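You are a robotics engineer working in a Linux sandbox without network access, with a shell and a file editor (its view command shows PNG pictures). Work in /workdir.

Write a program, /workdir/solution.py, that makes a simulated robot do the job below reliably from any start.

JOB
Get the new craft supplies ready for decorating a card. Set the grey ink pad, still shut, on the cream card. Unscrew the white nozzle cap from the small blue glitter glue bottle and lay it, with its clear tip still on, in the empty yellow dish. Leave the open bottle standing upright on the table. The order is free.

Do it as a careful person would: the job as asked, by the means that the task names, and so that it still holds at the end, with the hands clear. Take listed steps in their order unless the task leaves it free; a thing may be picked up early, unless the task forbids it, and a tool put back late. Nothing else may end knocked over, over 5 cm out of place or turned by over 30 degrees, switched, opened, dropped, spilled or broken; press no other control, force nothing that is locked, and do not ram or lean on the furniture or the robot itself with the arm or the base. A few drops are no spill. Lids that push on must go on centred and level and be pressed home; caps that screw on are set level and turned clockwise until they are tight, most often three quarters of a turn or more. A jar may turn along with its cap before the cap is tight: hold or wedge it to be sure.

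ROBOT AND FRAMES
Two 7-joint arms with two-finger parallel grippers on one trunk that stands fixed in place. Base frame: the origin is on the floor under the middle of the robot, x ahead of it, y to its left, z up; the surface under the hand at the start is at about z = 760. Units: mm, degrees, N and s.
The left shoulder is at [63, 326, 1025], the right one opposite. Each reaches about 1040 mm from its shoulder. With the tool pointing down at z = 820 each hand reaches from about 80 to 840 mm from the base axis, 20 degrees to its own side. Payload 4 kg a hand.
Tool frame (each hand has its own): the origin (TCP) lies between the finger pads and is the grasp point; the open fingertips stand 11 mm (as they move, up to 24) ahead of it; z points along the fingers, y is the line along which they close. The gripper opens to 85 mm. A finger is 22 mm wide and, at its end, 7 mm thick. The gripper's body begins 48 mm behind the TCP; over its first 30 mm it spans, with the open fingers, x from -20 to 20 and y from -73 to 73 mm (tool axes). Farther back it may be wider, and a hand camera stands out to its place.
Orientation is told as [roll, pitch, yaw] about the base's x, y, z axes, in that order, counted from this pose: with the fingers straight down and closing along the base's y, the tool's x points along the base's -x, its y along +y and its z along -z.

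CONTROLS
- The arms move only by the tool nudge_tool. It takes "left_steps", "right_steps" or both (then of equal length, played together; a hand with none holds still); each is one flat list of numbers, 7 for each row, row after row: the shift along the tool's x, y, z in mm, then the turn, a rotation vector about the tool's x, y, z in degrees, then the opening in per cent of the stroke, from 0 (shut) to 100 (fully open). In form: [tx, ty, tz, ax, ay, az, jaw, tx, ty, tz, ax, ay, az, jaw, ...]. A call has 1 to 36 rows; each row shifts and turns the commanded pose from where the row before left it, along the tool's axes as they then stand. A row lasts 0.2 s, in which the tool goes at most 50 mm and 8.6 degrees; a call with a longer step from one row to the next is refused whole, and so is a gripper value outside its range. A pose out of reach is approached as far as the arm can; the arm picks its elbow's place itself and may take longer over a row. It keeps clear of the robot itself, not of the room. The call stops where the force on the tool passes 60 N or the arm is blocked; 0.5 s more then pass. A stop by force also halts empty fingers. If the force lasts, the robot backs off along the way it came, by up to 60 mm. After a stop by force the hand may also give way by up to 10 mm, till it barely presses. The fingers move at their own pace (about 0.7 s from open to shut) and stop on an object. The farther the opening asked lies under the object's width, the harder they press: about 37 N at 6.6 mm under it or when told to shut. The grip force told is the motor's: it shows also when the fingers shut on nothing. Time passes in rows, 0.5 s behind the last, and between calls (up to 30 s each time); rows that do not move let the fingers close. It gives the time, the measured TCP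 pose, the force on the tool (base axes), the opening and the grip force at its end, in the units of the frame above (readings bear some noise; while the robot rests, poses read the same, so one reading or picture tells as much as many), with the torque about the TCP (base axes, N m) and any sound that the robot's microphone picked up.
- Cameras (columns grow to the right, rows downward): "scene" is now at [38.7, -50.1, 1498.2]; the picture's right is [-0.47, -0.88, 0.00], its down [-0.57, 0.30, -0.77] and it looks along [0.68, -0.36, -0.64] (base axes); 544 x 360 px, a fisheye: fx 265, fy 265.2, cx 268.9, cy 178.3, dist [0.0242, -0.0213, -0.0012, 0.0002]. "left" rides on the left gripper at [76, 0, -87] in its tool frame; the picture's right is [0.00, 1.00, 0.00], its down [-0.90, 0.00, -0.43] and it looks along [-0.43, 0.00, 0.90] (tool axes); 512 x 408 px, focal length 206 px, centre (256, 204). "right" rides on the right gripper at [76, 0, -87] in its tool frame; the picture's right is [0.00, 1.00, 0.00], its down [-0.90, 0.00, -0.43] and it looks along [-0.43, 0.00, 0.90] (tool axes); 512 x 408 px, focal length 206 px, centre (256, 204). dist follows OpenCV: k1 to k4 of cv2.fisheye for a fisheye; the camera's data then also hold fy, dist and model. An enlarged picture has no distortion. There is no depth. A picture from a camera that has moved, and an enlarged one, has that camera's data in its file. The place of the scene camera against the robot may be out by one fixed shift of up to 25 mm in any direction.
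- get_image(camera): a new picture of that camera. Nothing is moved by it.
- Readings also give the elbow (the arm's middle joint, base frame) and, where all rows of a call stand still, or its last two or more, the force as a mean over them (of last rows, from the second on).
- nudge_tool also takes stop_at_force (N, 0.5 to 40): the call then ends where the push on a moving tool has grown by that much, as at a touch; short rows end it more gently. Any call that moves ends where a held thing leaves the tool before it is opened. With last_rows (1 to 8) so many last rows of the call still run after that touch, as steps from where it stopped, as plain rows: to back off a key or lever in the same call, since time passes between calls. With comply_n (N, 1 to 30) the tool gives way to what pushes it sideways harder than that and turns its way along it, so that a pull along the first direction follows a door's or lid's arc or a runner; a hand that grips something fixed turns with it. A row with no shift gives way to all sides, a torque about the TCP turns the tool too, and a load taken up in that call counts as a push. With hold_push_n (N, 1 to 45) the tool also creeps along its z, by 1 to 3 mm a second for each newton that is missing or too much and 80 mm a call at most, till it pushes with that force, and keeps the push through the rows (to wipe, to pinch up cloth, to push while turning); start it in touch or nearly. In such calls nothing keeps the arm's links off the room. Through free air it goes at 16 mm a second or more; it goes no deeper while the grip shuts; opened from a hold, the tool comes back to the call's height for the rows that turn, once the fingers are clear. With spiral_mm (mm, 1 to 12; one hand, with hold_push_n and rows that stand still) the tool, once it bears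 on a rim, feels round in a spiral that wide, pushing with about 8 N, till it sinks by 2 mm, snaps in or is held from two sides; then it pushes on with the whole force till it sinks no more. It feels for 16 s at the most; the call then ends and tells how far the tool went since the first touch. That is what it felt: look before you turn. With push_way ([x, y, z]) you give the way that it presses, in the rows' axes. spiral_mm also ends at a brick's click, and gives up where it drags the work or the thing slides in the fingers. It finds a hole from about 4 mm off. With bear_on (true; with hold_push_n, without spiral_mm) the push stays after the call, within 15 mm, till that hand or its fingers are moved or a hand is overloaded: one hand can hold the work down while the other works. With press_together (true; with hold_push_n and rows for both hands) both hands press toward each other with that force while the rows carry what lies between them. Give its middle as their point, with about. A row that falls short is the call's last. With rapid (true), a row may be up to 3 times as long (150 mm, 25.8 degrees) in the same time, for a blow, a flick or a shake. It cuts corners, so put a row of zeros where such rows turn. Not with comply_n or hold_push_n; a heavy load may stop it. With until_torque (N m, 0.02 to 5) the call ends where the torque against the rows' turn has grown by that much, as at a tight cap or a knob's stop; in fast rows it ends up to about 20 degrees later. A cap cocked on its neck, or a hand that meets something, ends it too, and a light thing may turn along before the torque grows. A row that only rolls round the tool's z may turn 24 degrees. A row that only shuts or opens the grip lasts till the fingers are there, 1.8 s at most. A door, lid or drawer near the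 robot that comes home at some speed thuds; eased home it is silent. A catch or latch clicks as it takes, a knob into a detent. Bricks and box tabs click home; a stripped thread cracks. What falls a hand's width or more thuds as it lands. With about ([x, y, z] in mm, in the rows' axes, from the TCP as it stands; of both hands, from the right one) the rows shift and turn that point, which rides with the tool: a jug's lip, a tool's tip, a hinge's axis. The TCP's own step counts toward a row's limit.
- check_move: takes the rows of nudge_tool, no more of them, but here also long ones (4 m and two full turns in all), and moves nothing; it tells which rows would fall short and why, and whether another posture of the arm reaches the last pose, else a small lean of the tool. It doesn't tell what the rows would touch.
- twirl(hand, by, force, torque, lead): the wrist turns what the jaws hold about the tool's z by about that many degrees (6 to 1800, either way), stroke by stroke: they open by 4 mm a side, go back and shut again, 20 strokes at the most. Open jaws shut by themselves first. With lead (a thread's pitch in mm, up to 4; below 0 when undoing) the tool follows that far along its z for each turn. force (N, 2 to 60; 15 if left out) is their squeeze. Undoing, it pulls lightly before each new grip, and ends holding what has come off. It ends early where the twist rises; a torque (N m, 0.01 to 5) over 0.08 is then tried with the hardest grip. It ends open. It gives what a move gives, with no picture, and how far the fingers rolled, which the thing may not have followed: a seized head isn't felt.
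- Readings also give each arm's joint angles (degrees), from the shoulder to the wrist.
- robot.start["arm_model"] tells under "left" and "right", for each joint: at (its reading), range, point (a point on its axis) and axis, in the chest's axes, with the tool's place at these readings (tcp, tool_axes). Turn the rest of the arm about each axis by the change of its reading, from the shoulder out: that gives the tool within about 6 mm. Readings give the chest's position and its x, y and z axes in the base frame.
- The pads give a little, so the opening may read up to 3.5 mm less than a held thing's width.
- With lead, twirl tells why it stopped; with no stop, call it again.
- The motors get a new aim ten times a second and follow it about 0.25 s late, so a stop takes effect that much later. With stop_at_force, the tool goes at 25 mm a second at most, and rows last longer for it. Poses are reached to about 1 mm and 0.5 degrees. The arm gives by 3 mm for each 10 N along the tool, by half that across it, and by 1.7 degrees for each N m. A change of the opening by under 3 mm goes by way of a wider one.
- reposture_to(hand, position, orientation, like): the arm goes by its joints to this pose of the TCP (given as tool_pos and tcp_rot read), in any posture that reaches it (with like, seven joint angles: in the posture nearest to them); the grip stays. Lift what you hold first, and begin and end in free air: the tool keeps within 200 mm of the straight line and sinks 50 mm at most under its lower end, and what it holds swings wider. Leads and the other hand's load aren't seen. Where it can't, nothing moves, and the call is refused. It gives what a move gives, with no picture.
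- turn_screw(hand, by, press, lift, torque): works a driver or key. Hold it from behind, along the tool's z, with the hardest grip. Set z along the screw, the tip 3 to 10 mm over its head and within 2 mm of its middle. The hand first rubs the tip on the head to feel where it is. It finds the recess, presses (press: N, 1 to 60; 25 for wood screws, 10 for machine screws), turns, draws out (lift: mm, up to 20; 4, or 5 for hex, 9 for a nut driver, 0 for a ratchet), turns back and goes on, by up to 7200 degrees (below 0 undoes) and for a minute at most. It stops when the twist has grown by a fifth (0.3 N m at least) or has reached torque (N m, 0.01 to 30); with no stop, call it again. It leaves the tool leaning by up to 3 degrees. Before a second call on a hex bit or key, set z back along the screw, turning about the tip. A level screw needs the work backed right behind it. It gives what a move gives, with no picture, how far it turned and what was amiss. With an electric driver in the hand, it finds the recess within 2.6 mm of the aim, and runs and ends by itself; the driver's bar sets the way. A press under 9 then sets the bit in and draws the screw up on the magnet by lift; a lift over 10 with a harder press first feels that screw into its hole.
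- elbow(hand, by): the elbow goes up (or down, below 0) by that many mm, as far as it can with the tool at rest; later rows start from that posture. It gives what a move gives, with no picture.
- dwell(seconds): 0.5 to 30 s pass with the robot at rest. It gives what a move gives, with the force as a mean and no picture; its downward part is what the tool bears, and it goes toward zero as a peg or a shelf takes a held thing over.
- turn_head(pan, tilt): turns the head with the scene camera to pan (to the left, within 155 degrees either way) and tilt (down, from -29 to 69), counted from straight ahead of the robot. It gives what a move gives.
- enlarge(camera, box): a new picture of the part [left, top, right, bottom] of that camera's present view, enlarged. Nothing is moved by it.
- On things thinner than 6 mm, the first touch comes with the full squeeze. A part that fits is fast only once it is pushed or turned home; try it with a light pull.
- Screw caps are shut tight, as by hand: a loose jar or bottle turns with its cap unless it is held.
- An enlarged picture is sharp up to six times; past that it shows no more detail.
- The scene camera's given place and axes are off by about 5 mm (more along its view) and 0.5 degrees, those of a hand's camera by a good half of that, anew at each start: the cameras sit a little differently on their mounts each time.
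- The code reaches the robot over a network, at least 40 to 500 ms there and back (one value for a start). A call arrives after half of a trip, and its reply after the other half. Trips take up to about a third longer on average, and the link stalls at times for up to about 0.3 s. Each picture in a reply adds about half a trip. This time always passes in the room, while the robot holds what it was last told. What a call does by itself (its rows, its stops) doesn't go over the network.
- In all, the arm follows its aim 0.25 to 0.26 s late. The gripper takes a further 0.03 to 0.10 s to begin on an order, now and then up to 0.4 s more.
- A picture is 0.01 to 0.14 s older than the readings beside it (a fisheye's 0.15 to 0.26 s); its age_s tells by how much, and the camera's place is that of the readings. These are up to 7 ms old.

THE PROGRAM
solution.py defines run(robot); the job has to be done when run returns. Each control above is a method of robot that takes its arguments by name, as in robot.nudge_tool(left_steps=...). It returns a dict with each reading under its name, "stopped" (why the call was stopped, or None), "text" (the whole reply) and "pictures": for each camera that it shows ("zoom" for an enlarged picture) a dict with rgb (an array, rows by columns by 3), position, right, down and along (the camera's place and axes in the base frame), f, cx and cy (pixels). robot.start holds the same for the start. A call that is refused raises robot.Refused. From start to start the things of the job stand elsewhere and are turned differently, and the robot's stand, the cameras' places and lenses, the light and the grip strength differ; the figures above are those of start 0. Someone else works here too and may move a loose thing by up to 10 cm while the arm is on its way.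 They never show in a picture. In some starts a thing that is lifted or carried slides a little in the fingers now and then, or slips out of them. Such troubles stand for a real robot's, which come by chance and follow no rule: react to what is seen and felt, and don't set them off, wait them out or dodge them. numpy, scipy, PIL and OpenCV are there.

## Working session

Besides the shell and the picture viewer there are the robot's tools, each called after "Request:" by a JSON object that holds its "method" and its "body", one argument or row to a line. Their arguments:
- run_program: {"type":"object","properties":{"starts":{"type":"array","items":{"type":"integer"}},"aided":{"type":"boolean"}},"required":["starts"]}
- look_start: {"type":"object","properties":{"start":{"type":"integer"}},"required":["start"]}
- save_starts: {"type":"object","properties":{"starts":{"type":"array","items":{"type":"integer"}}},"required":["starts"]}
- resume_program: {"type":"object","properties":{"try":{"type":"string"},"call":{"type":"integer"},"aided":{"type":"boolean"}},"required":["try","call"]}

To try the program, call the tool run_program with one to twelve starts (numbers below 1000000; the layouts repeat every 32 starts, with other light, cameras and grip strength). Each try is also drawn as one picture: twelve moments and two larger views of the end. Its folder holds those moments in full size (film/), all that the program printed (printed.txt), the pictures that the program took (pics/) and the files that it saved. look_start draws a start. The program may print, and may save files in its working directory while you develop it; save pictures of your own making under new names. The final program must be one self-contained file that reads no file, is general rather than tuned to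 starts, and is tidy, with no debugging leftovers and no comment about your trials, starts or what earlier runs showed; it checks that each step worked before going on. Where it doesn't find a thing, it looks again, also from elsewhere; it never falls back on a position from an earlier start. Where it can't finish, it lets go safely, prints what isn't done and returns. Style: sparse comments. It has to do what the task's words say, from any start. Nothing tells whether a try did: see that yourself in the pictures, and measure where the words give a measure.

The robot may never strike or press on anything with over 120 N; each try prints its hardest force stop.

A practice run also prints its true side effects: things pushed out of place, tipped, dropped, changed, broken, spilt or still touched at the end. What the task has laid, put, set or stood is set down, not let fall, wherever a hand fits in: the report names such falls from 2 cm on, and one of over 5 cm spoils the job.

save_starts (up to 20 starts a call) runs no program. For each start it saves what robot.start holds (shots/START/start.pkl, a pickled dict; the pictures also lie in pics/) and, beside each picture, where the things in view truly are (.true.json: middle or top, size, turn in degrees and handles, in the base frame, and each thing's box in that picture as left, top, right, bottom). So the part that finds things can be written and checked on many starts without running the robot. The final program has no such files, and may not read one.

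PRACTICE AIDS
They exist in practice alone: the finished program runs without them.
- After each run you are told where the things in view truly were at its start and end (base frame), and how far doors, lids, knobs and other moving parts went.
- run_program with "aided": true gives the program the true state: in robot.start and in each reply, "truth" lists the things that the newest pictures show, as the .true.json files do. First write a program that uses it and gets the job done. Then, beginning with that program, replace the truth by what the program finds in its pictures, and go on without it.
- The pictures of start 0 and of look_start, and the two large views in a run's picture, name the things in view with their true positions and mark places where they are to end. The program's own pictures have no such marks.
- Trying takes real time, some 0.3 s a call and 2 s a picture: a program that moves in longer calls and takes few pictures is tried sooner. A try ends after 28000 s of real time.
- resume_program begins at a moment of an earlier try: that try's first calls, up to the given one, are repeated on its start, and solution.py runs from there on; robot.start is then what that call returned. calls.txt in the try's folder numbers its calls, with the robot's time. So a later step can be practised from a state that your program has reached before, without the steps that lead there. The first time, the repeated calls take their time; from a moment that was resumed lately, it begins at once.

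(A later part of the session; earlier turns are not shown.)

Request:
{"method": "run_program", "body": {
  "starts": [52,53,54,55,57],
  "aided": true
}}

```text
start 52: the program ran to its end; ended at 357 s after 163 calls; force stops 0; side effects: none; picture: runs/021_start52/film.png
truly, at the start (base frame, mm): ink pad middle [680.0, 33.0, 769.0], turned -108.0 degrees; card blank middle [521.0, 29.0, 760.0], turned -113.0 degrees; glitter glue bottle middle [739.0, 52.0, 787.0], turned -32.0 degrees; sorting dish top [320.0, 76.0, 764.0], turned -93.0 degrees; beaded stick pin middle [568.0, 257.0, 812.0], turned -90.0 degrees; beaded stick pin middle [567.0, 227.0, 812.0], turned -90.0 degrees; beaded stick pin middle [568.0, 197.0, 812.0], turned -90.0 degrees; stick pin stand middle [552.0, 212.0, 780.0], turned -90.0 degrees; rubber stamp middle [545.0, 325.0, 774.0], turned -84.0 degrees; rubber stamp middle [549.0, 373.0, 774.0], turned -98.0 degrees; flower charm middle [637.0, 252.0, 766.0], turned -61.0 degrees; ink pad lid middle [430.0, -150.0, 777.0], turned -90.0 degrees; leaf charm middle [644.0, 282.0, 765.0], turned -151.0 degrees; charm dish middle [655.0, 262.0, 770.0], turned -90.0 degrees; rubber stamp middle [545.0, 421.0, 774.0], turned -87.0 degrees; ink pad middle [430.0, -150.0, 769.0], turned -90.0 degrees
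truly, at the end (base frame, mm): card blank middle [522.0, 29.0, 760.0], turned -113.0 degrees; glitter glue bottle middle [701.0, 54.0, 787.0], turned -31.0 degrees; sorting dish top [320.0, 76.0, 764.0], turned -93.0 degrees; tip cap middle [323.0, 77.0, 784.0], turned -95.0 degrees; nozzle cap middle [323.0, 77.0, 775.0], turned -95.0 degrees; sorting dish middle [320.0, 76.0, 770.0], turned -93.0 degrees; ink pad lid middle [430.0, -150.0, 777.0], turned -90.0 degrees; ink pad middle [430.0, -150.0, 769.0], turned -90.0 degrees; charm stand middle [558.0, -370.0, 826.0], turned -90.0 degrees; bag clasp middle [614.0, -272.0, 761.0], turned -115.0 degrees; chain tassel middle [586.0, -224.0, 764.0], turned -93.0 degrees; resin bottle cap middle [565.0, -560.0, 833.0], turned -90.0 degrees; tassel pack lid middle [572.0, -187.0, 769.0], turned to -0.0 degrees (shut 0.0, open 168.0); tassel pack middle [590.0, -186.0, 762.0], turned -93.0 degrees; stick pin stand middle [552.0, 212.0, 780.0], turned -90.0 degrees; UV resin bottle middle [565.0, -560.0, 801.0], turned -90.0 degrees
truly, parts that move: tassel chain turns from 0 (shut) to 75 (open) degrees: 0 at the start, 0 to 0 on the way, 0 at the end; tassel pack lid turns from 0 (shut) to 168 (open) degrees: -0 at the start, -0 to -0 on the way, -0 at the end; tassel chain turns from 0 (shut) to 75 (open) degrees: 0 at the start, 0 to 0 on the way, 0 at the end; tassel chain turns from 0 (shut) to 75 (open) degrees: 0 at the start, 0 to 0 on the way, 0 at the end; clasp swivel turns from 0 (shut) to 360 (open) degrees: 0 at the start, 0 to 0 on the way, 0 at the end; tassel chain turns from 0 (shut) to 75 (open) degrees: 0 at the start, 0 to 0 on the way, 0 at the end; tassel chain turns from 0 (shut) to 75 (open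) degrees: 0 at the start, 0 to 0 on the way, 0 at the end; tassel chain turns from 0 (shut) to 75 (open) degrees: 0 at the start, 0 to 0 on the way, 0 at the end
stale pad [-78.  12.]
Setback: the thing to pick up is not where it was.
stale card [-5. 78.]
stale bottle [33. 81.]
Setback: no capped bottle stands where it was.
stale dish [ 22. -87.]
Done.

start 53: the program ran to its end; ended at 187 s after 105 calls; force stops 0; side effects: none; picture: runs/021_start53/film.png
truly, at the start (base frame, mm): ink pad middle [630.0, -17.0, 769.0], turned -108.0 degrees; card blank middle [361.0, -69.0, 760.0], turned -72.0 degrees; glitter glue bottle middle [689.0, 2.0, 787.0], turned -32.0 degrees; sorting dish top [297.0, 61.0, 764.0], turned 82.0 degrees; beaded stick pin middle [518.0, 177.0, 812.0], turned -90.0 degrees; beaded stick pin middle [518.0, 207.0, 812.0], turned -90.0 degrees; beaded stick pin middle [518.0, 147.0, 812.0], turned -90.0 degrees; stick pin stand middle [502.0, 162.0, 780.0], turned -90.0 degrees; pin clutch middle [543.0, 146.0, 763.0], turned -90.0 degrees; rubber stamp middle [495.0, 275.0, 774.0], turned -84.0 degrees; pin clutch middle [539.0, 129.0, 763.0], turned -87.0 degrees; flower charm middle [587.0, 202.0, 766.0], turned -61.0 degrees; pin clutch middle [540.0, 108.0, 763.0], turned -81.0 degrees; leaf charm middle [594.0, 232.0, 765.0], turned -151.0 degrees; charm dish middle [605.0, 212.0, 770.0], turned -90.0 degrees; heart charm middle [615.0, 194.0, 765.0], turned 29.0 degrees
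truly, at the end (base frame, mm): card blank middle [361.0, -69.0, 760.0], turned -72.0 degrees; glitter glue bottle middle [689.0, 2.0, 787.0], turned -32.0 degrees; sorting dish top [297.0, 61.0, 764.0], turned 82.0 degrees; beaded stick pin middle [518.0, 207.0, 812.0], turned -90.0 degrees; tassel pack lid middle [522.0, -237.0, 769.0], turned to -0.0 degrees (shut 0.0, open 168.0); tassel chain middle [526.0, -236.0, 764.0], turned to 0.0 degrees (shut 0.0, open 75.0); tassel chain middle [524.0, -227.0, 764.0], turned to 0.0 degrees (shut 0.0, open 75.0); tassel chain middle [527.0, -216.0, 764.0], turned to 0.0 degrees (shut 0.0, open 75.0); tassel chain middle [527.0, -246.0, 764.0], turned to 0.0 degrees (shut 0.0, open 75.0); chain tassel middle [538.0, -255.0, 764.0], turned -93.0 degrees; tassel chain middle [526.0, -207.0, 764.0], turned to 0.0 degrees (shut 0.0, open 75.0); tassel pack middle [540.0, -236.0, 762.0], turned -93.0 degrees; tassel chain middle [529.0, -198.0, 764.0], turned to 0.0 degrees (shut 0.0, open 75.0); beaded stick pin middle [518.0, 177.0, 812.0], turned -90.0 degrees; clasp swivel middle [538.0, -309.0, 761.0], turned to 0.0 degrees (shut 0.0, open 360.0); rubber stamp middle [499.0, 323.0, 774.0], turned -98.0 degrees
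truly, parts that move: tassel chain turns from 0 (shut) to 75 (open) degrees: 0 at the start, 0 to 0 on the way, 0 at the end; tassel chain turns from 0 (shut) to 75 (open) degrees: 0 at the start, 0 to 0 on the way, 0 at the end; tassel chain turns from 0 (shut) to 75 (open) degrees: 0 at the start, 0 to 0 on the way, 0 at the end; tassel chain turns from 0 (shut) to 75 (open) degrees: 0 at the start, 0 to 0 on the way, 0 at the end; tassel chain turns from 0 (shut) to 75 (open) degrees: 0 at the start, 0 to 0 on the way, 0 at the end; tassel chain turns from 0 (shut) to 75 (open) degrees: 0 at the start, 0 to 0 on the way, 0 at the end; tassel chain turns from 0 (shut) to 75 (open) degrees: 0 at the start, 0 to 0 on the way, 0 at the end; clasp swivel turns from 0 (shut) to 360 (open) degrees: 0 at the start, 0 to 0 on the way, 0 at the end
stale pad [-84. -33.]
Setback: the thing to pick up is not where it was.
stale card [-1. 81.]
stale bottle [-29. -79.]
Setback: the right hand did not get there: out of reach.
Setback: the right hand did not get there: out of reach.
Setback: the right hand did not get there: out of reach.
Setback: the right hand did not get there: out of reach.
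Setback: the right hand did not get there: out of reach.
Setback: the right hand did not get there: out of reach.
Setback: the right hand did not get there: out of reach.
Setback: the right hand did not get there: out of reach.
Setback: the right hand did not get there: out of reach.
Setback: the right hand did not get there: out of reach.
Setback: the right hand did not get there: out of reach.
Setback: the right hand did not get there: out of reach.
Setback: the right hand did not get there: out of reach.
Setback: the right hand did not get there: out of reach.
Setback: the right hand did not get there: out of reach.
Setback: the right hand did not get there: out of reach.
Setback: the right hand did not get there: out of reach.
Setback: the right hand did not get there: out of reach.
Setback: the right hand did not get there: out of reach.
Setback: the right hand did not get there: out of reach.
Setback: the right hand did not get there: out of reach.
Setback: the right hand did not get there: out of reach.
Not done: the cap is not off the bottle.

start 54: the program ran to its end; ended at 211 s after 103 calls; force stops 0; side effects: none; picture: runs/021_start54/film.png
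truly, at the start (base frame, mm): ink pad middle [680.0, -17.0, 769.0], turned -108.0 degrees; card blank middle [481.0, -68.0, 760.0], turned -178.0 degrees; glitter glue bottle middle [739.0, 2.0, 787.0], turned -32.0 degrees; sorting dish top [349.0, -109.0, 764.0], turned -174.0 degrees; beaded stick pin middle [568.0, 207.0, 812.0], turned -90.0 degrees; beaded stick pin middle [568.0, 177.0, 812.0], turned -90.0 degrees; beaded stick pin middle [568.0, 147.0, 812.0], turned -90.0 degrees; stick pin stand middle [552.0, 162.0, 780.0], turned -90.0 degrees; rubber stamp middle [545.0, 275.0, 774.0], turned -84.0 degrees; rubber stamp middle [549.0, 323.0, 774.0], turned -98.0 degrees; flower charm middle [637.0, 202.0, 766.0], turned -61.0 degrees; leaf charm middle [644.0, 232.0, 765.0], turned -151.0 degrees; charm dish middle [655.0, 212.0, 770.0], turned -90.0 degrees; ink pad lid middle [430.0, -200.0, 777.0], turned -90.0 degrees; heart charm middle [665.0, 194.0, 765.0], turned 29.0 degrees; rubber stamp middle [545.0, 371.0, 774.0], turned -87.0 degrees
truly, at the end (base frame, mm): ink pad middle [481.0, -69.0, 770.0], turned -108.0 degrees; card blank middle [481.0, -68.0, 760.0], turned -178.0 degrees; glitter glue bottle middle [739.0, 2.0, 787.0], turned -32.0 degrees; sorting dish top [349.0, -109.0, 764.0], turned -174.0 degrees; ink pad lid middle [481.0, -69.0, 778.0], turned -108.0 degrees; tassel chain middle [561.0, -197.0, 764.0], turned to 0.0 degrees (shut 0.0, open 75.0); tassel chain middle [557.0, -206.0, 764.0], turned to 0.0 degrees (shut 0.0, open 75.0); tassel chain middle [579.0, -198.0, 764.0], turned to 0.0 degrees (shut 0.0, open 75.0); tassel chain middle [559.0, -215.0, 764.0], turned to 0.0 degrees (shut 0.0, open 75.0);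 tassel chain middle [576.0, -207.0, 764.0], turned to 0.0 degrees (shut 0.0, open 75.0); ink pad lid middle [430.0, -200.0, 777.0], turned -90.0 degrees; tassel chain middle [555.0, -226.0, 764.0], turned to 0.0 degrees (shut 0.0, open 75.0); tassel chain middle [577.0, -216.0, 764.0], turned to 0.0 degrees (shut 0.0, open 75.0); tassel chain middle [574.0, -227.0, 764.0], turned to 0.0 degrees (shut 0.0, open 75.0); tassel pack lid middle [572.0, -237.0, 769.0], turned to -0.0 degrees (shut 0.0, open 168.0); tassel chain middle [557.0, -235.0, 764.0], turned to 0.0 degrees (shut 0.0, open 75.0)
truly, parts that move: tassel pack lid turns from 0 (shut) to 168 (open) degrees: -0 at the start, -0 to -0 on the way, -0 at the end; clasp gate turns from 0 (shut) to 32 (open) degrees: -0 at the start, -0 to -0 on the way, -0 at the end; clasp swivel turns from 0 (shut) to 360 (open) degrees: 0 at the start, 0 to 0 on the way, 0 at the end; tassel chain turns from 0 (shut) to 75 (open) degrees: 0 at the start, 0 to 0 on the way, 0 at the end; tassel chain turns from 0 (shut) to 75 (open) degrees: 0 at the start, 0 to 0 on the way, 0 at the end; tassel chain turns from 0 (shut) to 75 (open) degrees: 0 at the start, 0 to 0 on the way, 0 at the end; tassel chain turns from 0 (shut) to 75 (open) degrees: 0 at the start, 0 to 0 on the way, 0 at the end; tassel chain turns from 0 (shut) to 75 (open) degrees: 0 at the start, 0 to 0 on the way, 0 at the end
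stale pad [-91.  33.]
Setback: the thing to pick up is not where it was.
stale card [-43. -74.]
stale bottle [-16. -91.]
Setback: no capped bottle stands where it was.
Setback: the right hand did not get there: out of reach.
Setback: the right hand did not get there: out of reach.
Setback: the right hand did not get there: out of reach.
Setback: the right hand did not get there: out of reach.
Setback: the right hand did not get there: out of reach.
Setback: the right hand did not get there: out of reach.
Setback: the right hand did not get there: out of reach.
Setback: the right hand did not get there: out of reach.
Setback: the right hand did not get there: out of reach.
Setback: the right hand did not get there: out of reach.
Setback: the right hand did not get there: out of reach.
Setback: the right hand did not get there: out of reach.
Setback: the right hand did not get there: out of reach.
Setback: the right hand did not get there: out of reach.
Setback: the right hand did not get there: out of reach.
Setback: the right hand did not get there: out of reach.
Setback: the right hand did not get there: out of reach.
Setback: the right hand did not get there: out of reach.
Setback: the right hand did not get there: out of reach.
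Setback: the right hand did not get there: out of reach.
Setback: the right hand did not get there: out of reach.
Not done: the cap is not off the bottle.

start 55: the program ran to its end; ended at 303 s after 159 calls; force stops 0; side effects: none; picture: runs/021_start55/film.png
truly, at the start (base frame, mm): ink pad middle [680.0, 83.0, 769.0], turned -108.0 degrees; card blank middle [532.0, 7.0, 760.0], turned 2.0 degrees; glitter glue bottle middle [739.0, 102.0, 787.0], turned -32.0 degrees; sorting dish top [382.0, 41.0, 764.0], turned 167.0 degrees; beaded stick pin middle [568.0, 247.0, 812.0], turned -90.0 degrees; beaded stick pin middle [568.0, 277.0, 812.0], turned -90.0 degrees; beaded stick pin middle [568.0, 307.0, 812.0], turned -90.0 degrees; stick pin stand middle [552.0, 262.0, 780.0], turned -90.0 degrees; rubber stamp middle [545.0, 375.0, 774.0], turned -84.0 degrees; flower charm middle [637.0, 302.0, 766.0], turned -61.0 degrees; tassel chain middle [553.0, -172.0, 764.0], turned to 0.0 degrees (shut 0.0, open 75.0); stick pin blank middle [631.0, 215.0, 763.0], turned -81.0 degrees; stick pin blank middle [631.0, 232.0, 763.0], turned -87.0 degrees; bag clasp middle [549.0, -215.0, 761.0], turned -78.0 degrees; tassel chain middle [556.0, -163.0, 764.0], turned to 0.0 degrees (shut 0.0, open 75.0); tassel chain middle [555.0, -154.0, 764.0], turned to 0.0 degrees (shut 0.0, open 75.0)
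truly, at the end (base frame, mm): card blank middle [532.0, 7.0, 760.0], turned 2.0 degrees; glitter glue bottle middle [720.0, 104.0, 787.0], turned -31.0 degrees; sorting dish top [382.0, 41.0, 764.0], turned 167.0 degrees; tip cap middle [382.0, 42.0, 784.0], turned -95.0 degrees; nozzle cap middle [382.0, 42.0, 775.0], turned -95.0 degrees; sorting dish middle [382.0, 41.0, 770.0], turned 167.0 degrees; ink pad lid middle [430.0, -100.0, 777.0], turned -90.0 degrees; ink pad middle [430.0, -100.0, 769.0], turned -90.0 degrees; tassel chain middle [557.0, -135.0, 764.0], turned to 0.0 degrees (shut 0.0, open 75.0); tassel chain middle [558.0, -145.0, 764.0], turned to 0.0 degrees (shut 0.0, open 75.0); tassel chain middle [555.0, -154.0, 764.0], turned to 0.0 degrees (shut 0.0, open 75.0); tassel pack lid middle [572.0, -137.0, 769.0], turned to -0.0 degrees (shut 0.0, open 168.0); charm stand middle [558.0, -320.0, 826.0], turned -90.0 degrees; tassel chain middle [576.0, -136.0, 764.0], turned to 0.0 degrees (shut 0.0, open 75.0); tassel pack middle [590.0, -136.0, 762.0], turned -93.0 degrees; UV resin bottle middle [565.0, -510.0, 801.0], turned -90.0 degrees
truly, parts that move: tassel chain turns from 0 (shut) to 75 (open) degrees: 0 at the start, 0 to 0 on the way, 0 at the end; tassel chain turns from 0 (shut) to 75 (open) degrees: 0 at the start, 0 to 0 on the way, 0 at the end; tassel chain turns from 0 (shut) to 75 (open) degrees: 0 at the start, 0 to 0 on the way, 0 at the end; tassel pack lid turns from 0 (shut) to 168 (open) degrees: -0 at the start, -0 to -0 on the way, -0 at the end; tassel chain turns from 0 (shut) to 75 (open) degrees: 0 at the start, 0 to 0 on the way, 0 at the end; tassel chain turns from 0 (shut) to 75 (open) degrees: 0 at the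 start, 0 to 0 on the way, 0 at the end; tassel chain turns from 0 (shut) to 75 (open) degrees: 0 at the start, 0 to 0 on the way, 0 at the end; tassel chain turns from 0 (shut) to 75 (open) degrees: 0 at the start, 0 to 0 on the way, 0 at the end
stale pad [-77. -12.]
Setback: the thing to pick up is not where it was.
stale card [83. 21.]
stale bottle [31. 67.]
Setback: no capped bottle stands where it was.
stale dish [-37.  88.]
Done.

start 57: the program ran to its end; ended at 289 s after 147 calls; force stops 0; side effects: none; picture: runs/021_start57/film.png
truly, at the start (base frame, mm): ink pad middle [630.0, 33.0, 769.0], turned -108.0 degrees; card blank middle [348.0, 4.0, 760.0], turned -63.0 degrees; glitter glue bottle middle [689.0, 52.0, 787.0], turned -32.0 degrees; sorting dish top [391.0, 217.0, 764.0], turned -92.0 degrees; beaded stick pin middle [518.0, 257.0, 812.0], turned -90.0 degrees; beaded stick pin middle [518.0, 227.0, 812.0], turned -90.0 degrees; beaded stick pin middle [518.0, 197.0, 812.0], turned -90.0 degrees; rubber stamp middle [495.0, 325.0, 774.0], turned -84.0 degrees; rubber stamp middle [499.0, 373.0, 774.0], turned -98.0 degrees; stick pin stand middle [502.0, 212.0, 780.0], turned -90.0 degrees; sorting dish middle [391.0, 217.0, 770.0], turned -92.0 degrees; rubber stamp middle [495.0, 421.0, 774.0], turned -87.0 degrees; flower charm middle [587.0, 252.0, 766.0], turned -61.0 degrees; leaf charm middle [594.0, 282.0, 765.0], turned -151.0 degrees; charm dish middle [605.0, 262.0, 770.0], turned -90.0 degrees; heart charm middle [615.0, 244.0, 765.0], turned 29.0 degrees
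truly, at the end (base frame, mm): ink pad middle [348.0, 3.0, 770.0], turned -108.0 degrees; card blank middle [348.0, 4.0, 760.0], turned -63.0 degrees; glitter glue bottle middle [689.0, 53.0, 787.0], turned -32.0 degrees; sorting dish top [391.0, 217.0, 764.0], turned -92.0 degrees; tip cap middle [389.0, 214.0, 784.0], turned -88.0 degrees; nozzle cap middle [389.0, 214.0, 775.0], turned -88.0 degrees; sorting dish middle [391.0, 217.0, 770.0], turned -92.0 degrees; ink pad lid middle [348.0, 3.0, 778.0], turned -108.0 degrees; stick pin stand middle [502.0, 212.0, 780.0], turned -90.0 degrees; rubber stamp middle [495.0, 325.0, 774.0], turned -84.0 degrees; rubber stamp middle [499.0, 373.0, 774.0], turned -98.0 degrees; charm stand middle [508.0, -370.0, 826.0], turned -90.0 degrees; rubber stamp middle [495.0, 421.0, 774.0], turned -87.0 degrees; ink pad lid middle [380.0, -150.0, 777.0], turned -90.0 degrees; tassel pack middle [540.0, -186.0, 762.0], turned -93.0 degrees; tassel pack lid middle [522.0, -187.0, 769.0], turned to -0.0 degrees (shut 0.0, open 168.0)
truly, parts that move: tassel pack lid turns from 0 (shut) to 168 (open) degrees: -0 at the start, -0 to -0 on the way, -0 at the end; tassel chain turns from 0 (shut) to 75 (open) degrees: 0 at the start, 0 to 0 on the way, 0 at the end; tassel chain turns from 0 (shut) to 75 (open) degrees: 0 at the start, 0 to 0 on the way, 0 at the end; tassel chain turns from 0 (shut) to 75 (open) degrees: 0 at the start, 0 to 0 on the way, 0 at the end; tassel chain turns from 0 (shut) to 75 (open) degrees: 0 at the start, 0 to 0 on the way, 0 at the end; tassel chain turns from 0 (shut) to 75 (open) degrees: 0 at the start, 0 to 0 on the way, 0 at the end; tassel chain turns from 0 (shut) to 75 (open) degrees: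 0 at the start, 0 to 0 on the way, 0 at the end; tassel chain turns from 0 (shut) to 75 (open) degrees: 0 at the start, 0 to 0 on the way, 0 at the end
stale pad [-68.  37.]
Setback: the thing to pick up is not where it was.
stale card [34. 91.]
stale bottle [-29.  95.]
Setback: no capped bottle stands where it was.
stale dish [ 2. 86.]
Done.
```

```bash
cd /workdir && ls && wc -l src/*.py && cat src/a_head.py && cat tmp/lg.sh
```

```text
aided1.py
build.sh
data.py
kin.py
lib0.py
pics
runs
shots
solution.py
src
start0
tmp
  300 src/a_head.py
  159 src/b_find.py
  126 src/c_hand.py
  252 src/d_scene.py
  380 src/e_job.py
 1217 total
"""Set the grey ink pad on the cream card, and lay the glue bottle's cap in the yellow dish.

The left hand looks, carries and unscrews; the right hand holds the bottle from the side.
Units are mm, degrees and N, in the base frame.
"""
from collections import Counter, namedtuple
from contextlib import suppress
from functools import lru_cache, partial
from itertools import product

import cv2
import numpy as np
from scipy.spatial.transform import Rotation

TABLE = 760.0
AREA_MIDDLE, AREA_HALF = np.array([580.0, 80.0]), 420.0

CARD_SIZE = (98.0, 130.0)
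PAD_SIZE, PAD_HEIGHT = (42.0, 30.0), 23.0
DISH_RADIUS, DISH_HEIGHT, DISH_FLOOR = 51.0, 20.0, 4.0
BOTTLE_WIDTH, BOTTLE_HEIGHT = 24.0, 73.0
CAP_WIDTH, CAP_SEAT, THREAD_PITCH = 18.6, 47.0, 3.0
# Outlines of round things: (height, radius).
BODY = [(0, 11.3), (3, 11.8), (41, 11.8), (44, 10.8), (47, 8.0)]
NECK = [(47, 7.2), (55, 7.2)]
CAP = [(0, 9.3), (11, 9.3), (13, 7.8)]
TIP = [(14, 5.2), (24, 3.6), (26, 2.0)]

# Tints below and above which a card is pink and a pad is green.
PINK, GREEN = -0.017, 0.06

CARRY_HEIGHT, SIDESTEP = 30.0, 60.0
# How far under a thing's width the fingers are asked to close.
GENTLE, FIRM = 3.0, 12.0
# The two leans between which the hand swings to right a tipped thing.
SWING = (-28, 62)

STROKE = 85.0
SHOULDERS = {"left": (63, 326, 1025), "right": (63, -326, 1025)}
TIP_SEEN = 8.0
CAMERA_MOUNT = {"position": (76.3, 0, -86.7), "right": (0, 1, 0), "down": (-0.9027, 0, -0.4303),
                "along": (-0.4303, 0, 0.9027)}
WRIST_BACK, WRIST_NEAR, WRIST_FAR = 310.0, 245.0, 714.0
DOWN = np.diag([-1.0, 1.0, -1.0])
# Wrist, side block, camera and camera module as (x, y, z) ranges in the tool frame.
WRIST_BOXES = [((-37, 37), (-37, 37), (-200, -100)), ((-46, 46), (-46, 46), (-350, -200)),
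               ((-53, -29), (-15, 15), (-118, -82)), ((63, 99), (-15, 15), (-114, -82)),
               ((35, 82), (-46, 46), (-165, -138))]

Thing = namedtuple("Thing", "xy yaw score tint shape", defaults=(0.0, None))
# One way of resting on the table: the points of the hull, and the ways to take hold of it.
Shape = namedtuple("Shape", "points grips")
# The hand's heading against the thing's yaw, the width between the fingers, the lean to lift and to set down with.
Grip = namedtuple("Grip", "turn width lean last_lean")


# ---------------------------------------------------------------- geometry

def unit(angle):
    return np.array([np.cos(np.radians(angle)), np.sin(np.radians(angle))])


def bearing(vector):
    return np.degrees(np.arctan2(vector[1], vector[0]))


def wrap(angle):
    return (angle + 180) % 360 - 180


def spin(angle):
    return np.array([unit(angle), unit(angle + 90)]).T


def distance(a, b):
    return float(np.linalg.norm(np.subtract(a, b)))


def make_pose(xyz, heading=0.0, lean=0.0):
    """x, y, z, heading, lean: the fingers lean toward the heading, with the camera on the far side."""
    return np.array([*xyz, heading, lean], float)


def tool_axes(pose):
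    return Rotation.from_euler("ZYZ", [pose[3], -pose[4], 180], degrees=True).as_matrix() @ DOWN


def shifted(pose, xy=(0, 0), up=0.0, back=0.0):
    return pose + [*(np.append(xy, up) - back * tool_axes(pose)[:, 2]), 0, 0]


def to_shoulder(side, pose):
    return SHOULDERS[side] - shifted(pose, back=WRIST_BACK)[:3]


def in_reach(side, *poses):
    return all(WRIST_NEAR < np.linalg.norm(to_shoulder(side, pose)) < WRIST_FAR for pose in poses)


def raised(side, pose, z):
    """The pose lifted to z, and drawn in toward the shoulder as far as the reach demands."""
    pose = shifted(pose, up=max(z - pose[2], 0))
    while np.linalg.norm(to_shoulder(side, pose)) > WRIST_FAR:
        pose = shifted(pose, 5 * unit(bearing(to_shoulder(side, pose))))
    return pose


def fingertip(width):
    """How far the fingertips stand ahead of the TCP."""
    return 24 - 13 * (max(width, 0) / STROKE) ** 2.2


def finger_boxes(width):
    """Fingers, knuckles and palm as (x, y, z) ranges in the tool frame."""
    half, tip = width / 2, fingertip(width)
    boxes = [((-17, 17), (-40, 40), (-85, -48))]
    for side in (-1, 1):
        boxes.append(((-11, 11), (side * half, side * (half + 12)), (tip - 40, tip)))
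        boxes.append(((-15, 15), (side * half, side * max(half + 35, 58)), (-80, tip - 40)))
    return boxes


def corners(box):
    return np.array(list(product(*box)), float)


@lru_cache(maxsize=None)
def underside(width, heading, lean):
    """The lowest points of a hand, from its TCP, in base axes."""
    points = np.vstack([corners([np.linspace(a, b, int(abs(b - a) / 7) + 2) for a, b in box])
                        for box in finger_boxes(width) + WRIST_BOXES])
    points = points @ tool_axes(make_pose((0, 0, 0), heading, lean)).T
    points = points[points[:, 2].argsort()]
    return points[np.unique(np.rint(points[:, :2] / 5), axis=0, return_index=True)[1]]


def grasp_pose(xy, width, heading, lean, base=TABLE):
    """A grasp on a low thing, with the fingertips just clear of what it stands on."""
    slant = np.sin(np.radians(lean))
    tips = make_pose((*xy + 9 * slant * unit(heading), base + 2.5 + 11 * abs(slant)), heading, lean)
    return shifted(tips, back=fingertip(width))


def hold_pose(xy, heading, away=0.0):
    """The grasp on the bottle from the side, or a place on the slope that leads down to it."""
    pose = shifted(make_pose((*xy, TABLE + 22), heading, 70), back=14)
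    return shifted(pose, -away * unit(heading), up=away)


def cap_pose(xy, heading, up=0.0):
    return make_pose((*xy, TABLE + CAP_SEAT + 1.5 + fingertip(CAP_WIDTH) + up), heading)


def resting(points, angles, grips):
    points = Rotation.from_euler("xyz", angles, degrees=True).apply(points)
    return Shape(points - (0, 0, points[:, 2].min()), grips)


def plain_grips(turns, width):
    return [Grip(turn, width, lean, lean) for turn in turns for lean in (0, 12, 22, 32, 42)]


def placed(shape, xy, yaw, base=TABLE):
    return np.column_stack([shape.points[:, :2] @ spin(yaw).T + xy, shape.points[:, 2] + base])


PAD_HULL = [(i * x, j * y, k * PAD_HEIGHT / 2) for x, y in ((21, 9), (15, 15), (5, 15))
            for i, j, k in product((-1, 1), repeat=3)]
PAD_UPRIGHT = resting(PAD_HULL, (0, 0, 0), plain_grips((90, 270), PAD_SIZE[0]) + plain_grips((0, 180), PAD_SIZE[1]))
PAD_TIPPED = [resting(PAD_HULL, angles, plain_grips((90, 270), width) + [Grip(t, width, *SWING) for t in (90, 270)])
              for angles, width in (((180, 0, 0), PAD_SIZE[0]), ((90, 0, 0), PAD_SIZE[0]), ((0, 90, 90), PAD_SIZE[1]))]
CAP_HULL = [(*r * unit(angle), h - 10) for h, r in CAP + TIP[1:] for angle in range(0, 360, 30)]
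CAP_STANDING = resting(CAP_HULL, (0, 0, 0), plain_grips(range(0, 360, 30), CAP_WIDTH))
CAP_LYING = resting(CAP_HULL, (0, 113, 0), plain_grips((0, 180), CAP_WIDTH)
                    + [Grip(0, CAP_WIDTH, *SWING), Grip(180, CAP_WIDTH, *SWING[::-1])])


# ---------------------------------------------------------------- pictures

class View:
    """A pinhole picture with its camera."""

    def __init__(self, picture, shift=0.0):
        self.rgb = picture["rgb"].astype(np.float32)
        self.eye = np.array(picture["position"], float) + shift
        self.axes = np.array([picture[k] for k in ("right", "down", "along")], float)
        self.f = picture["f"]
        self.centre = np.array([picture["cx"], picture["cy"]]) - 0.5
        self.seen = np.ones(self.rgb.shape[:2], np.uint8)

    def pixels(self, points):
        local = (points - self.eye) @ self.axes.T
        return self.centre + self.f * local[..., :2] / np.maximum(local[..., 2:], 1)

    def on_plane(self, pixel, z):
        ray = (pixel - self.centre) / self.f @ self.axes[:2] + self.axes[2]
        return self.eye[:2] + ray[..., :2] * (z - self.eye[2]) / np.minimum(ray[..., 2:], -1e-3)

    def hide(self, points):
        cv2.fillConvexPoly(self.seen, cv2.convexHull(self.pixels(points).astype(np.int32)), 0)

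    def grid_pixels(self, grid, z):
        return self.pixels(np.dstack([grid, np.full(grid.shape[:2], z)])).astype(np.float32)

    def top(self, image, grid, z):
        """The image as it falls on the level plane at z, sampled on the grid."""
        return cv2.remap(image, self.grid_pixels(grid, z), None, cv2.INTER_LINEAR)


def square(middle, half, step, yaw=0.0):
    ticks = np.arange(-int(half / step), int(half / step) + 1) * step
    return np.dstack(np.meshgrid(ticks, ticks)) @ spin(yaw).T + middle


def correlate(image, kernel):
    return cv2.filter2D(np.float32(image), -1, np.float32(kernel), borderType=cv2.BORDER_CONSTANT)


def disc(radius):
    return cv2.getStructuringElement(cv2.MORPH_ELLIPSE, (2 * int(radius) + 1,) * 2)


def grow(mask, radius):
    return cv2.dilate(np.uint8(mask), disc(radius)) > 0


def peaks(score, spacing, count):
    score, found = score.copy(), []
    for _ in range(count):
        row, col = np.unravel_index(score.argmax(), score.shape)
        found.append((row, col))
        cv2.circle(score, (int(col), int(row)), int(spacing), -1e9, -1)
    return found


def is_pale(rgb):
    r, g, b = np.moveaxis(rgb, -1, 0)
    return (b > 0.79 * g) & (b > 0.66 * r) & (g > 0.72 * r) & (rgb.min(-1) > 90)


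def is_yellow(rgb):
    r, g, b = np.moveaxis(rgb, -1, 0)
    return (g > 0.7 * r) & (g < 1.08 * r) & (b > 0.4 * g) & (b < 0.79 * g) & (r > 90)


def is_wood(rgb):
    r, g, b = np.moveaxis(rgb, -1, 0)
    hue = (g < 0.8 * r) & (b < 0.32 * r) & (b < g)
    return hue & (r > 0.5 * np.median(r[hue])) if hue.any() else hue


def is_dark(rgb):
    return rgb.max(-1) < 150


def blueness(rgb):
    return rgb[..., 2] / (rgb[..., 0] + 1)


def paleness(rgb):
    return 0.4 * np.clip(blueness(rgb), 0, 1) + 1.2 * np.clip(rgb[..., 1] / (rgb[..., 0] + 1) - 0.6, 0, 0.4)


def greenness(rgb):
    r, g, b = np.moveaxis(rgb, -1, 0)
    return (g - (r + b) / 2) / np.maximum(g, 1)


def is_finger(rgb):
    return (rgb[..., 0] - rgb[..., 2] < 0.3 * rgb[..., 0] + 22) & (rgb[..., 0] < 210)


def camera_shift(mounted):
    """How far a hand's camera sits off its given place, from where the open fingertips show.

    The view and the result are in the tool frame.
    """
    scale, margin = 4, 64
    fingers = cv2.resize(np.float32(is_finger(mounted.rgb)), None, fx=scale, fy=scale)

    def outline(side, length):
        mask = np.zeros(fingers.shape, np.uint8)
        box = ((-11, 11), (side * 42.5, side * 50), (TIP_SEEN - length, TIP_SEEN))
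        pixels = (mounted.pixels(corners(box)) + 0.5) * scale
        return cv2.fillConvexPoly(mask, cv2.convexHull(pixels.astype(np.int32)), 1) > 0

    tips, rays = np.array([[11, -44, TIP_SEEN], [11, 44, TIP_SEEN]]), []
    for side, tip in zip((-1, 1), tips):
        inside = outline(side, 8)
        around = grow(inside, 4 * scale) & ~outline(side, 30)
        x, y, w, h = cv2.boundingRect(np.uint8(inside | around))
        kernel = (1.0 * inside - around)[y:y + h, x:x + w] / inside.sum()
        window = fingers[y - margin:y + h + margin, x - margin:x + w + margin]
        _, match, _, where = cv2.minMaxLoc(cv2.matchTemplate(window, np.float32(kernel), cv2.TM_CCORR))
        if match < 0.7:
            return None
        pixel = mounted.pixels(tip) + (np.array(where) - margin) / scale
        rays.append(np.append((pixel - mounted.centre) / mounted.f, 1))
    depth = distance(*tips) / distance(*rays)
    return tips.mean(0) - depth * np.mean(rays, 0) @ mounted.axes - mounted.eye
#!/bin/sh
# lg.sh run from to
sed -n "$2,$3p" runs/$1/dev.txt | grep -vE "look_from|look_round|survey>travel|get_ready" | sed -E 's/ F .* w / w /; s/\[tip cap[^]]*\][^]]*\]//; s/ card=.* cap=/ cap=/; s/\[ink pad lid[^]]*\][^]]*\]//g; s/ t[0-9.]+ p / /; s/\.[0-9]([, ])/\1/g' | cut -c1-${4:-170}
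```

```bash
cd /workdir && cat src/b_find.py
```

```text
# ---------------------------------------------------------------- finding things

def fit_outlines(view, colour, cover, inside, z, yaws, middle, half, least):
    """Places where a flat outline is filled with a colour, as far as it is neither hidden nor covered."""
    step = 2.0
    grid = square(middle, half, step)
    rgb, seen = view.top(view.rgb, grid, z), view.top(view.seen, grid, z) > 0
    hit = colour(rgb) & seen
    seen &= hit | ~cover(rgb)
    evidence = 2.0 * hit - seen
    shapes = [inside(square(0, 100, step, -yaw)) for yaw in yaws]
    rims = [grow(shape, 12 / step) & ~shape for shape in shapes]
    scores = np.array([(correlate(evidence, shape) - correlate(hit, rim)) / shape.sum()
                       for shape, rim in zip(shapes, rims)])
    found = []
    for at in peaks(scores.max(0), 80 / step, 4):
        best = scores[:, at[0], at[1]].argmax()
        local = (grid - grid[at]) @ spin(yaws[best])
        shown, core = (inside(local) & seen).sum() / shapes[best].sum(), inside(local, 8) & seen
        if shown > 0.3 and core.any() and scores[best][at] > least * shown:
            colours = cv2.blur(rgb, (3, 3))[core]
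            tint = np.percentile(greenness(colours[colours[:, 0] >= 0.96 * np.median(colours[:, 0])]), 20)
            found.append(Thing(grid[at], yaws[best], scores[best][at], tint))
    return found


def in_card(points, margin=0.0):
    return (np.abs(points) < np.divide(CARD_SIZE, 2) - margin).all(-1)


def in_dish(points, margin=0.0):
    return np.linalg.norm(points, axis=-1) < DISH_RADIUS - margin


def find_cards(view, middle=AREA_MIDDLE, half=AREA_HALF):
    return fit_outlines(view, is_pale, is_yellow, in_card, TABLE + 1, range(0, 180, 6), middle, half, 0.72)


def find_dishes(view, middle=AREA_MIDDLE, half=AREA_HALF):
    return fit_outlines(view, is_yellow, is_pale, in_dish, TABLE + DISH_HEIGHT, [0], middle, half, 0.6)


@lru_cache(maxsize=None)
def pad_lid(step, yaw):
    """Brightness of the ink pad's lid (a label with a title, a line of text and three bars), and its extent."""
    x, y = np.moveaxis(square(0, 24, 0.25), -1, 0)
    lid = np.full(x.shape, 0.7, np.float32)
    for x0, x1, y0, y1, shade in ((-19, 19, -7.6, 7.6, 1.0), (-14.3, 3, -1, 6, 0.4), (-17, 5.5, -5.3, -3.2, 0.8),
                                  (8.3, 17.3, 2.8, 6, 0.35), (8.3, 14.7, -1.6, 1.6, 0.35), (8.3, 12, -6, -2.8, 0.35)):
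        lid[(x > x0) & (x < x1) & (y > y0) & (y < y1)] = shade
    local = square(0, 23, step, -yaw)
    lid = cv2.remap(cv2.GaussianBlur(lid, None, 3.2 * step), np.float32(local + 24) * 4, None, cv2.INTER_LINEAR)
    inside = (np.abs(local) < (19.2, 11.2)).all(-1)
    lid = (lid - lid[inside].mean()) * inside
    return lid / np.linalg.norm(lid), inside


def match_lids(view, middle, half, step, yaws, count=1):
    z = TABLE + PAD_HEIGHT
    grid = square(middle, half + 23, step)
    rgb = view.top(cv2.GaussianBlur(view.rgb, None, max(0.3, 0.5 * step * view.f / (view.eye[2] - z))), grid, z)
    r, g, b = np.moveaxis(rgb, -1, 0)
    dull = (b > 0.55 * r) & (b > 0.65 * g) & (r > 0.65 * g) & (view.top(view.seen, grid, z) > 0)
    white, scores = rgb.min(-1) - 128, []
    for yaw in yaws:
        lid, inside = pad_lid(step, round(yaw) % 360)
        spread = correlate(white ** 2, inside) - correlate(white, inside) ** 2 / inside.sum()
        scores.append(correlate(white, lid) / np.sqrt(np.maximum(spread, 25 * inside.sum())))
    scores = np.array(scores) * (correlate(dull, disc(13 / step)) > 0.85 * disc(13 / step).sum())
    scores *= (np.abs(grid - middle) <= half).all(-1)
    return [Thing(grid[at], yaws[scores[:, at[0], at[1]].argmax()], scores[:, at[0], at[1]].max())
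            for at in peaks(scores.max(0), 25 / step, count)]


def fit_pad(view, near):
    pad, = match_lids(view, near, 14, 1.0, range(0, 360, 10))
    pad, = match_lids(view, pad.xy, 3, 0.5, pad.yaw + np.arange(-7, 8))
    local = square(0, 13, 1.0)
    rgb = view.top(view.rgb, local @ spin(pad.yaw).T + pad.xy, TABLE + PAD_HEIGHT)
    return pad._replace(tint=greenness(np.median(rgb[np.abs(local[..., 1]) >= 10], 0)), shape=PAD_UPRIGHT)


def find_pads(view):
    spots = match_lids(view, AREA_MIDDLE, AREA_HALF, 2.0, range(0, 360, 15), count=6)
    return [pad for pad in (fit_pad(view, spot.xy) for spot in spots if spot.score > 0.4) if pad.score > 0.56]


def silhouette(view, xy, outline, base, local, z):
    """Where a round thing standing at xy, with its foot at base, falls on the plane at z."""
    heights, radii = np.array(outline).T
    mask = np.zeros(local.shape[:2], bool)
    for h in np.linspace(heights[0], heights[-1], int(heights[-1] - heights[0]) // 2 + 2):
        scale = (view.eye[2] - z) / (view.eye[2] - base - h)
        offset = (xy - view.eye[:2]) * (scale - 1)
        mask |= ((local - offset) ** 2).sum(-1) < (np.interp(h, heights, radii) * scale) ** 2
    return mask


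def fit_bottle(view, near, step=1.0, half=16):
    z = TABLE + CAP_SEAT
    local = square(0, 60, step)
    grid = square(near, 60 + half, step)
    rgb, seen = view.top(view.rgb, grid, z), view.top(view.seen, grid, z) > 0
    r, g, b = np.moveaxis(rgb, -1, 0)
    blue = np.clip(((b + 3) / (g + 6) - 1.05) * 4, 0, 1) * (b > 0.55 * r) * seen
    white = np.clip((rgb.min(-1) / (rgb.max(-1) + 1) - 0.4) * 5, 0, 1) * np.clip((g - 50) / 30, 0, 1) * seen
    body, neck = (silhouette(view, near, part, TABLE, local, z) for part in ([(22, 11.8)] + BODY[2:], NECK))
    whole = silhouette(view, near, BODY, TABLE, local, z)
    cap, tip = (silhouette(view, near, part, z, local, z) for part in (CAP, TIP))

    def mean(image, mask):
        return cv2.matchTemplate(np.float32(image), np.float32(mask / max(mask.sum(), 1)), cv2.TM_CCORR)

    fits = []
    for capped in (True, False):
        top = cap | tip if capped else neck
        around = grow(body | top, 4 / step) & ~(whole | top)
        if capped:
            score = (mean(blue - white, body & ~top) + mean(white - blue, cap & ~tip)) / 2 - mean(blue, around) - 0.3 * mean(white, around)
        else:
            score = mean(blue - white, body | neck) - mean(blue, around) - mean(white, cap & ~tip)
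        _, best, _, where = cv2.minMaxLoc(score)
        fits.append(Thing(near + (np.array(where) - (len(score) - 1) / 2) * step, 0, best))
    return fits


def bottle_spots(view, count=6):
    r, g, b = np.moveaxis(cv2.GaussianBlur(view.rgb, None, 1.0), -1, 0)
    navy = (b > 1.5 * g + 4) & (b > 1.05 * r) & (view.seen > 0)
    _, _, stats, middles = cv2.connectedComponentsWithStats(np.uint8(grow(navy, 2)))
    spots = []
    for area, pixel in zip(stats[1:, 4], middles[1:]):
        xy = view.on_plane(pixel, TABLE + 36)
        size = area * ((np.append(xy, TABLE + 36) - view.eye) @ view.axes[2] / view.f) ** 2
        if 60 < size < 3000 and np.abs(xy - AREA_MIDDLE).max() < AREA_HALF:
            spots.append((size, xy))
    return [xy for _, xy in sorted(spots, key=lambda s: -s[0])[:count]]


def fit_shapes(views, scene, near, shapes, yaws):
    """The shape and place whose silhouettes best match what the views mark on the table."""
    reach, half = 70, 14
    tops = [scene.marks(view, square(near, reach + half, 1.0)) for view in views]
    best = Thing(near, 0, -np.inf)
    for shape, yaw in product(shapes, yaws):
        score = 0
        for view, top in zip(views, tops):
            outline = view.on_plane(view.pixels(placed(shape, near, yaw, scene.floor(near))), TABLE) - near + reach
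            inside = np.zeros((2 * reach + 1,) * 2, np.uint8)
            cv2.fillConvexPoly(inside, cv2.convexHull(np.int32(np.rint(outline))), 1)
            rim = grow(inside, 4) & (inside == 0)
            kernel = inside / max(inside.sum(), 1) - rim / max(rim.sum(), 1)
            score += cv2.matchTemplate(top, np.float32(kernel), cv2.TM_CCORR) / len(views)
        _, match, _, where = cv2.minMaxLoc(score)
        if match > best.score:
            best = Thing(near + where - half, yaw, match, shape=shape)
    return best
```

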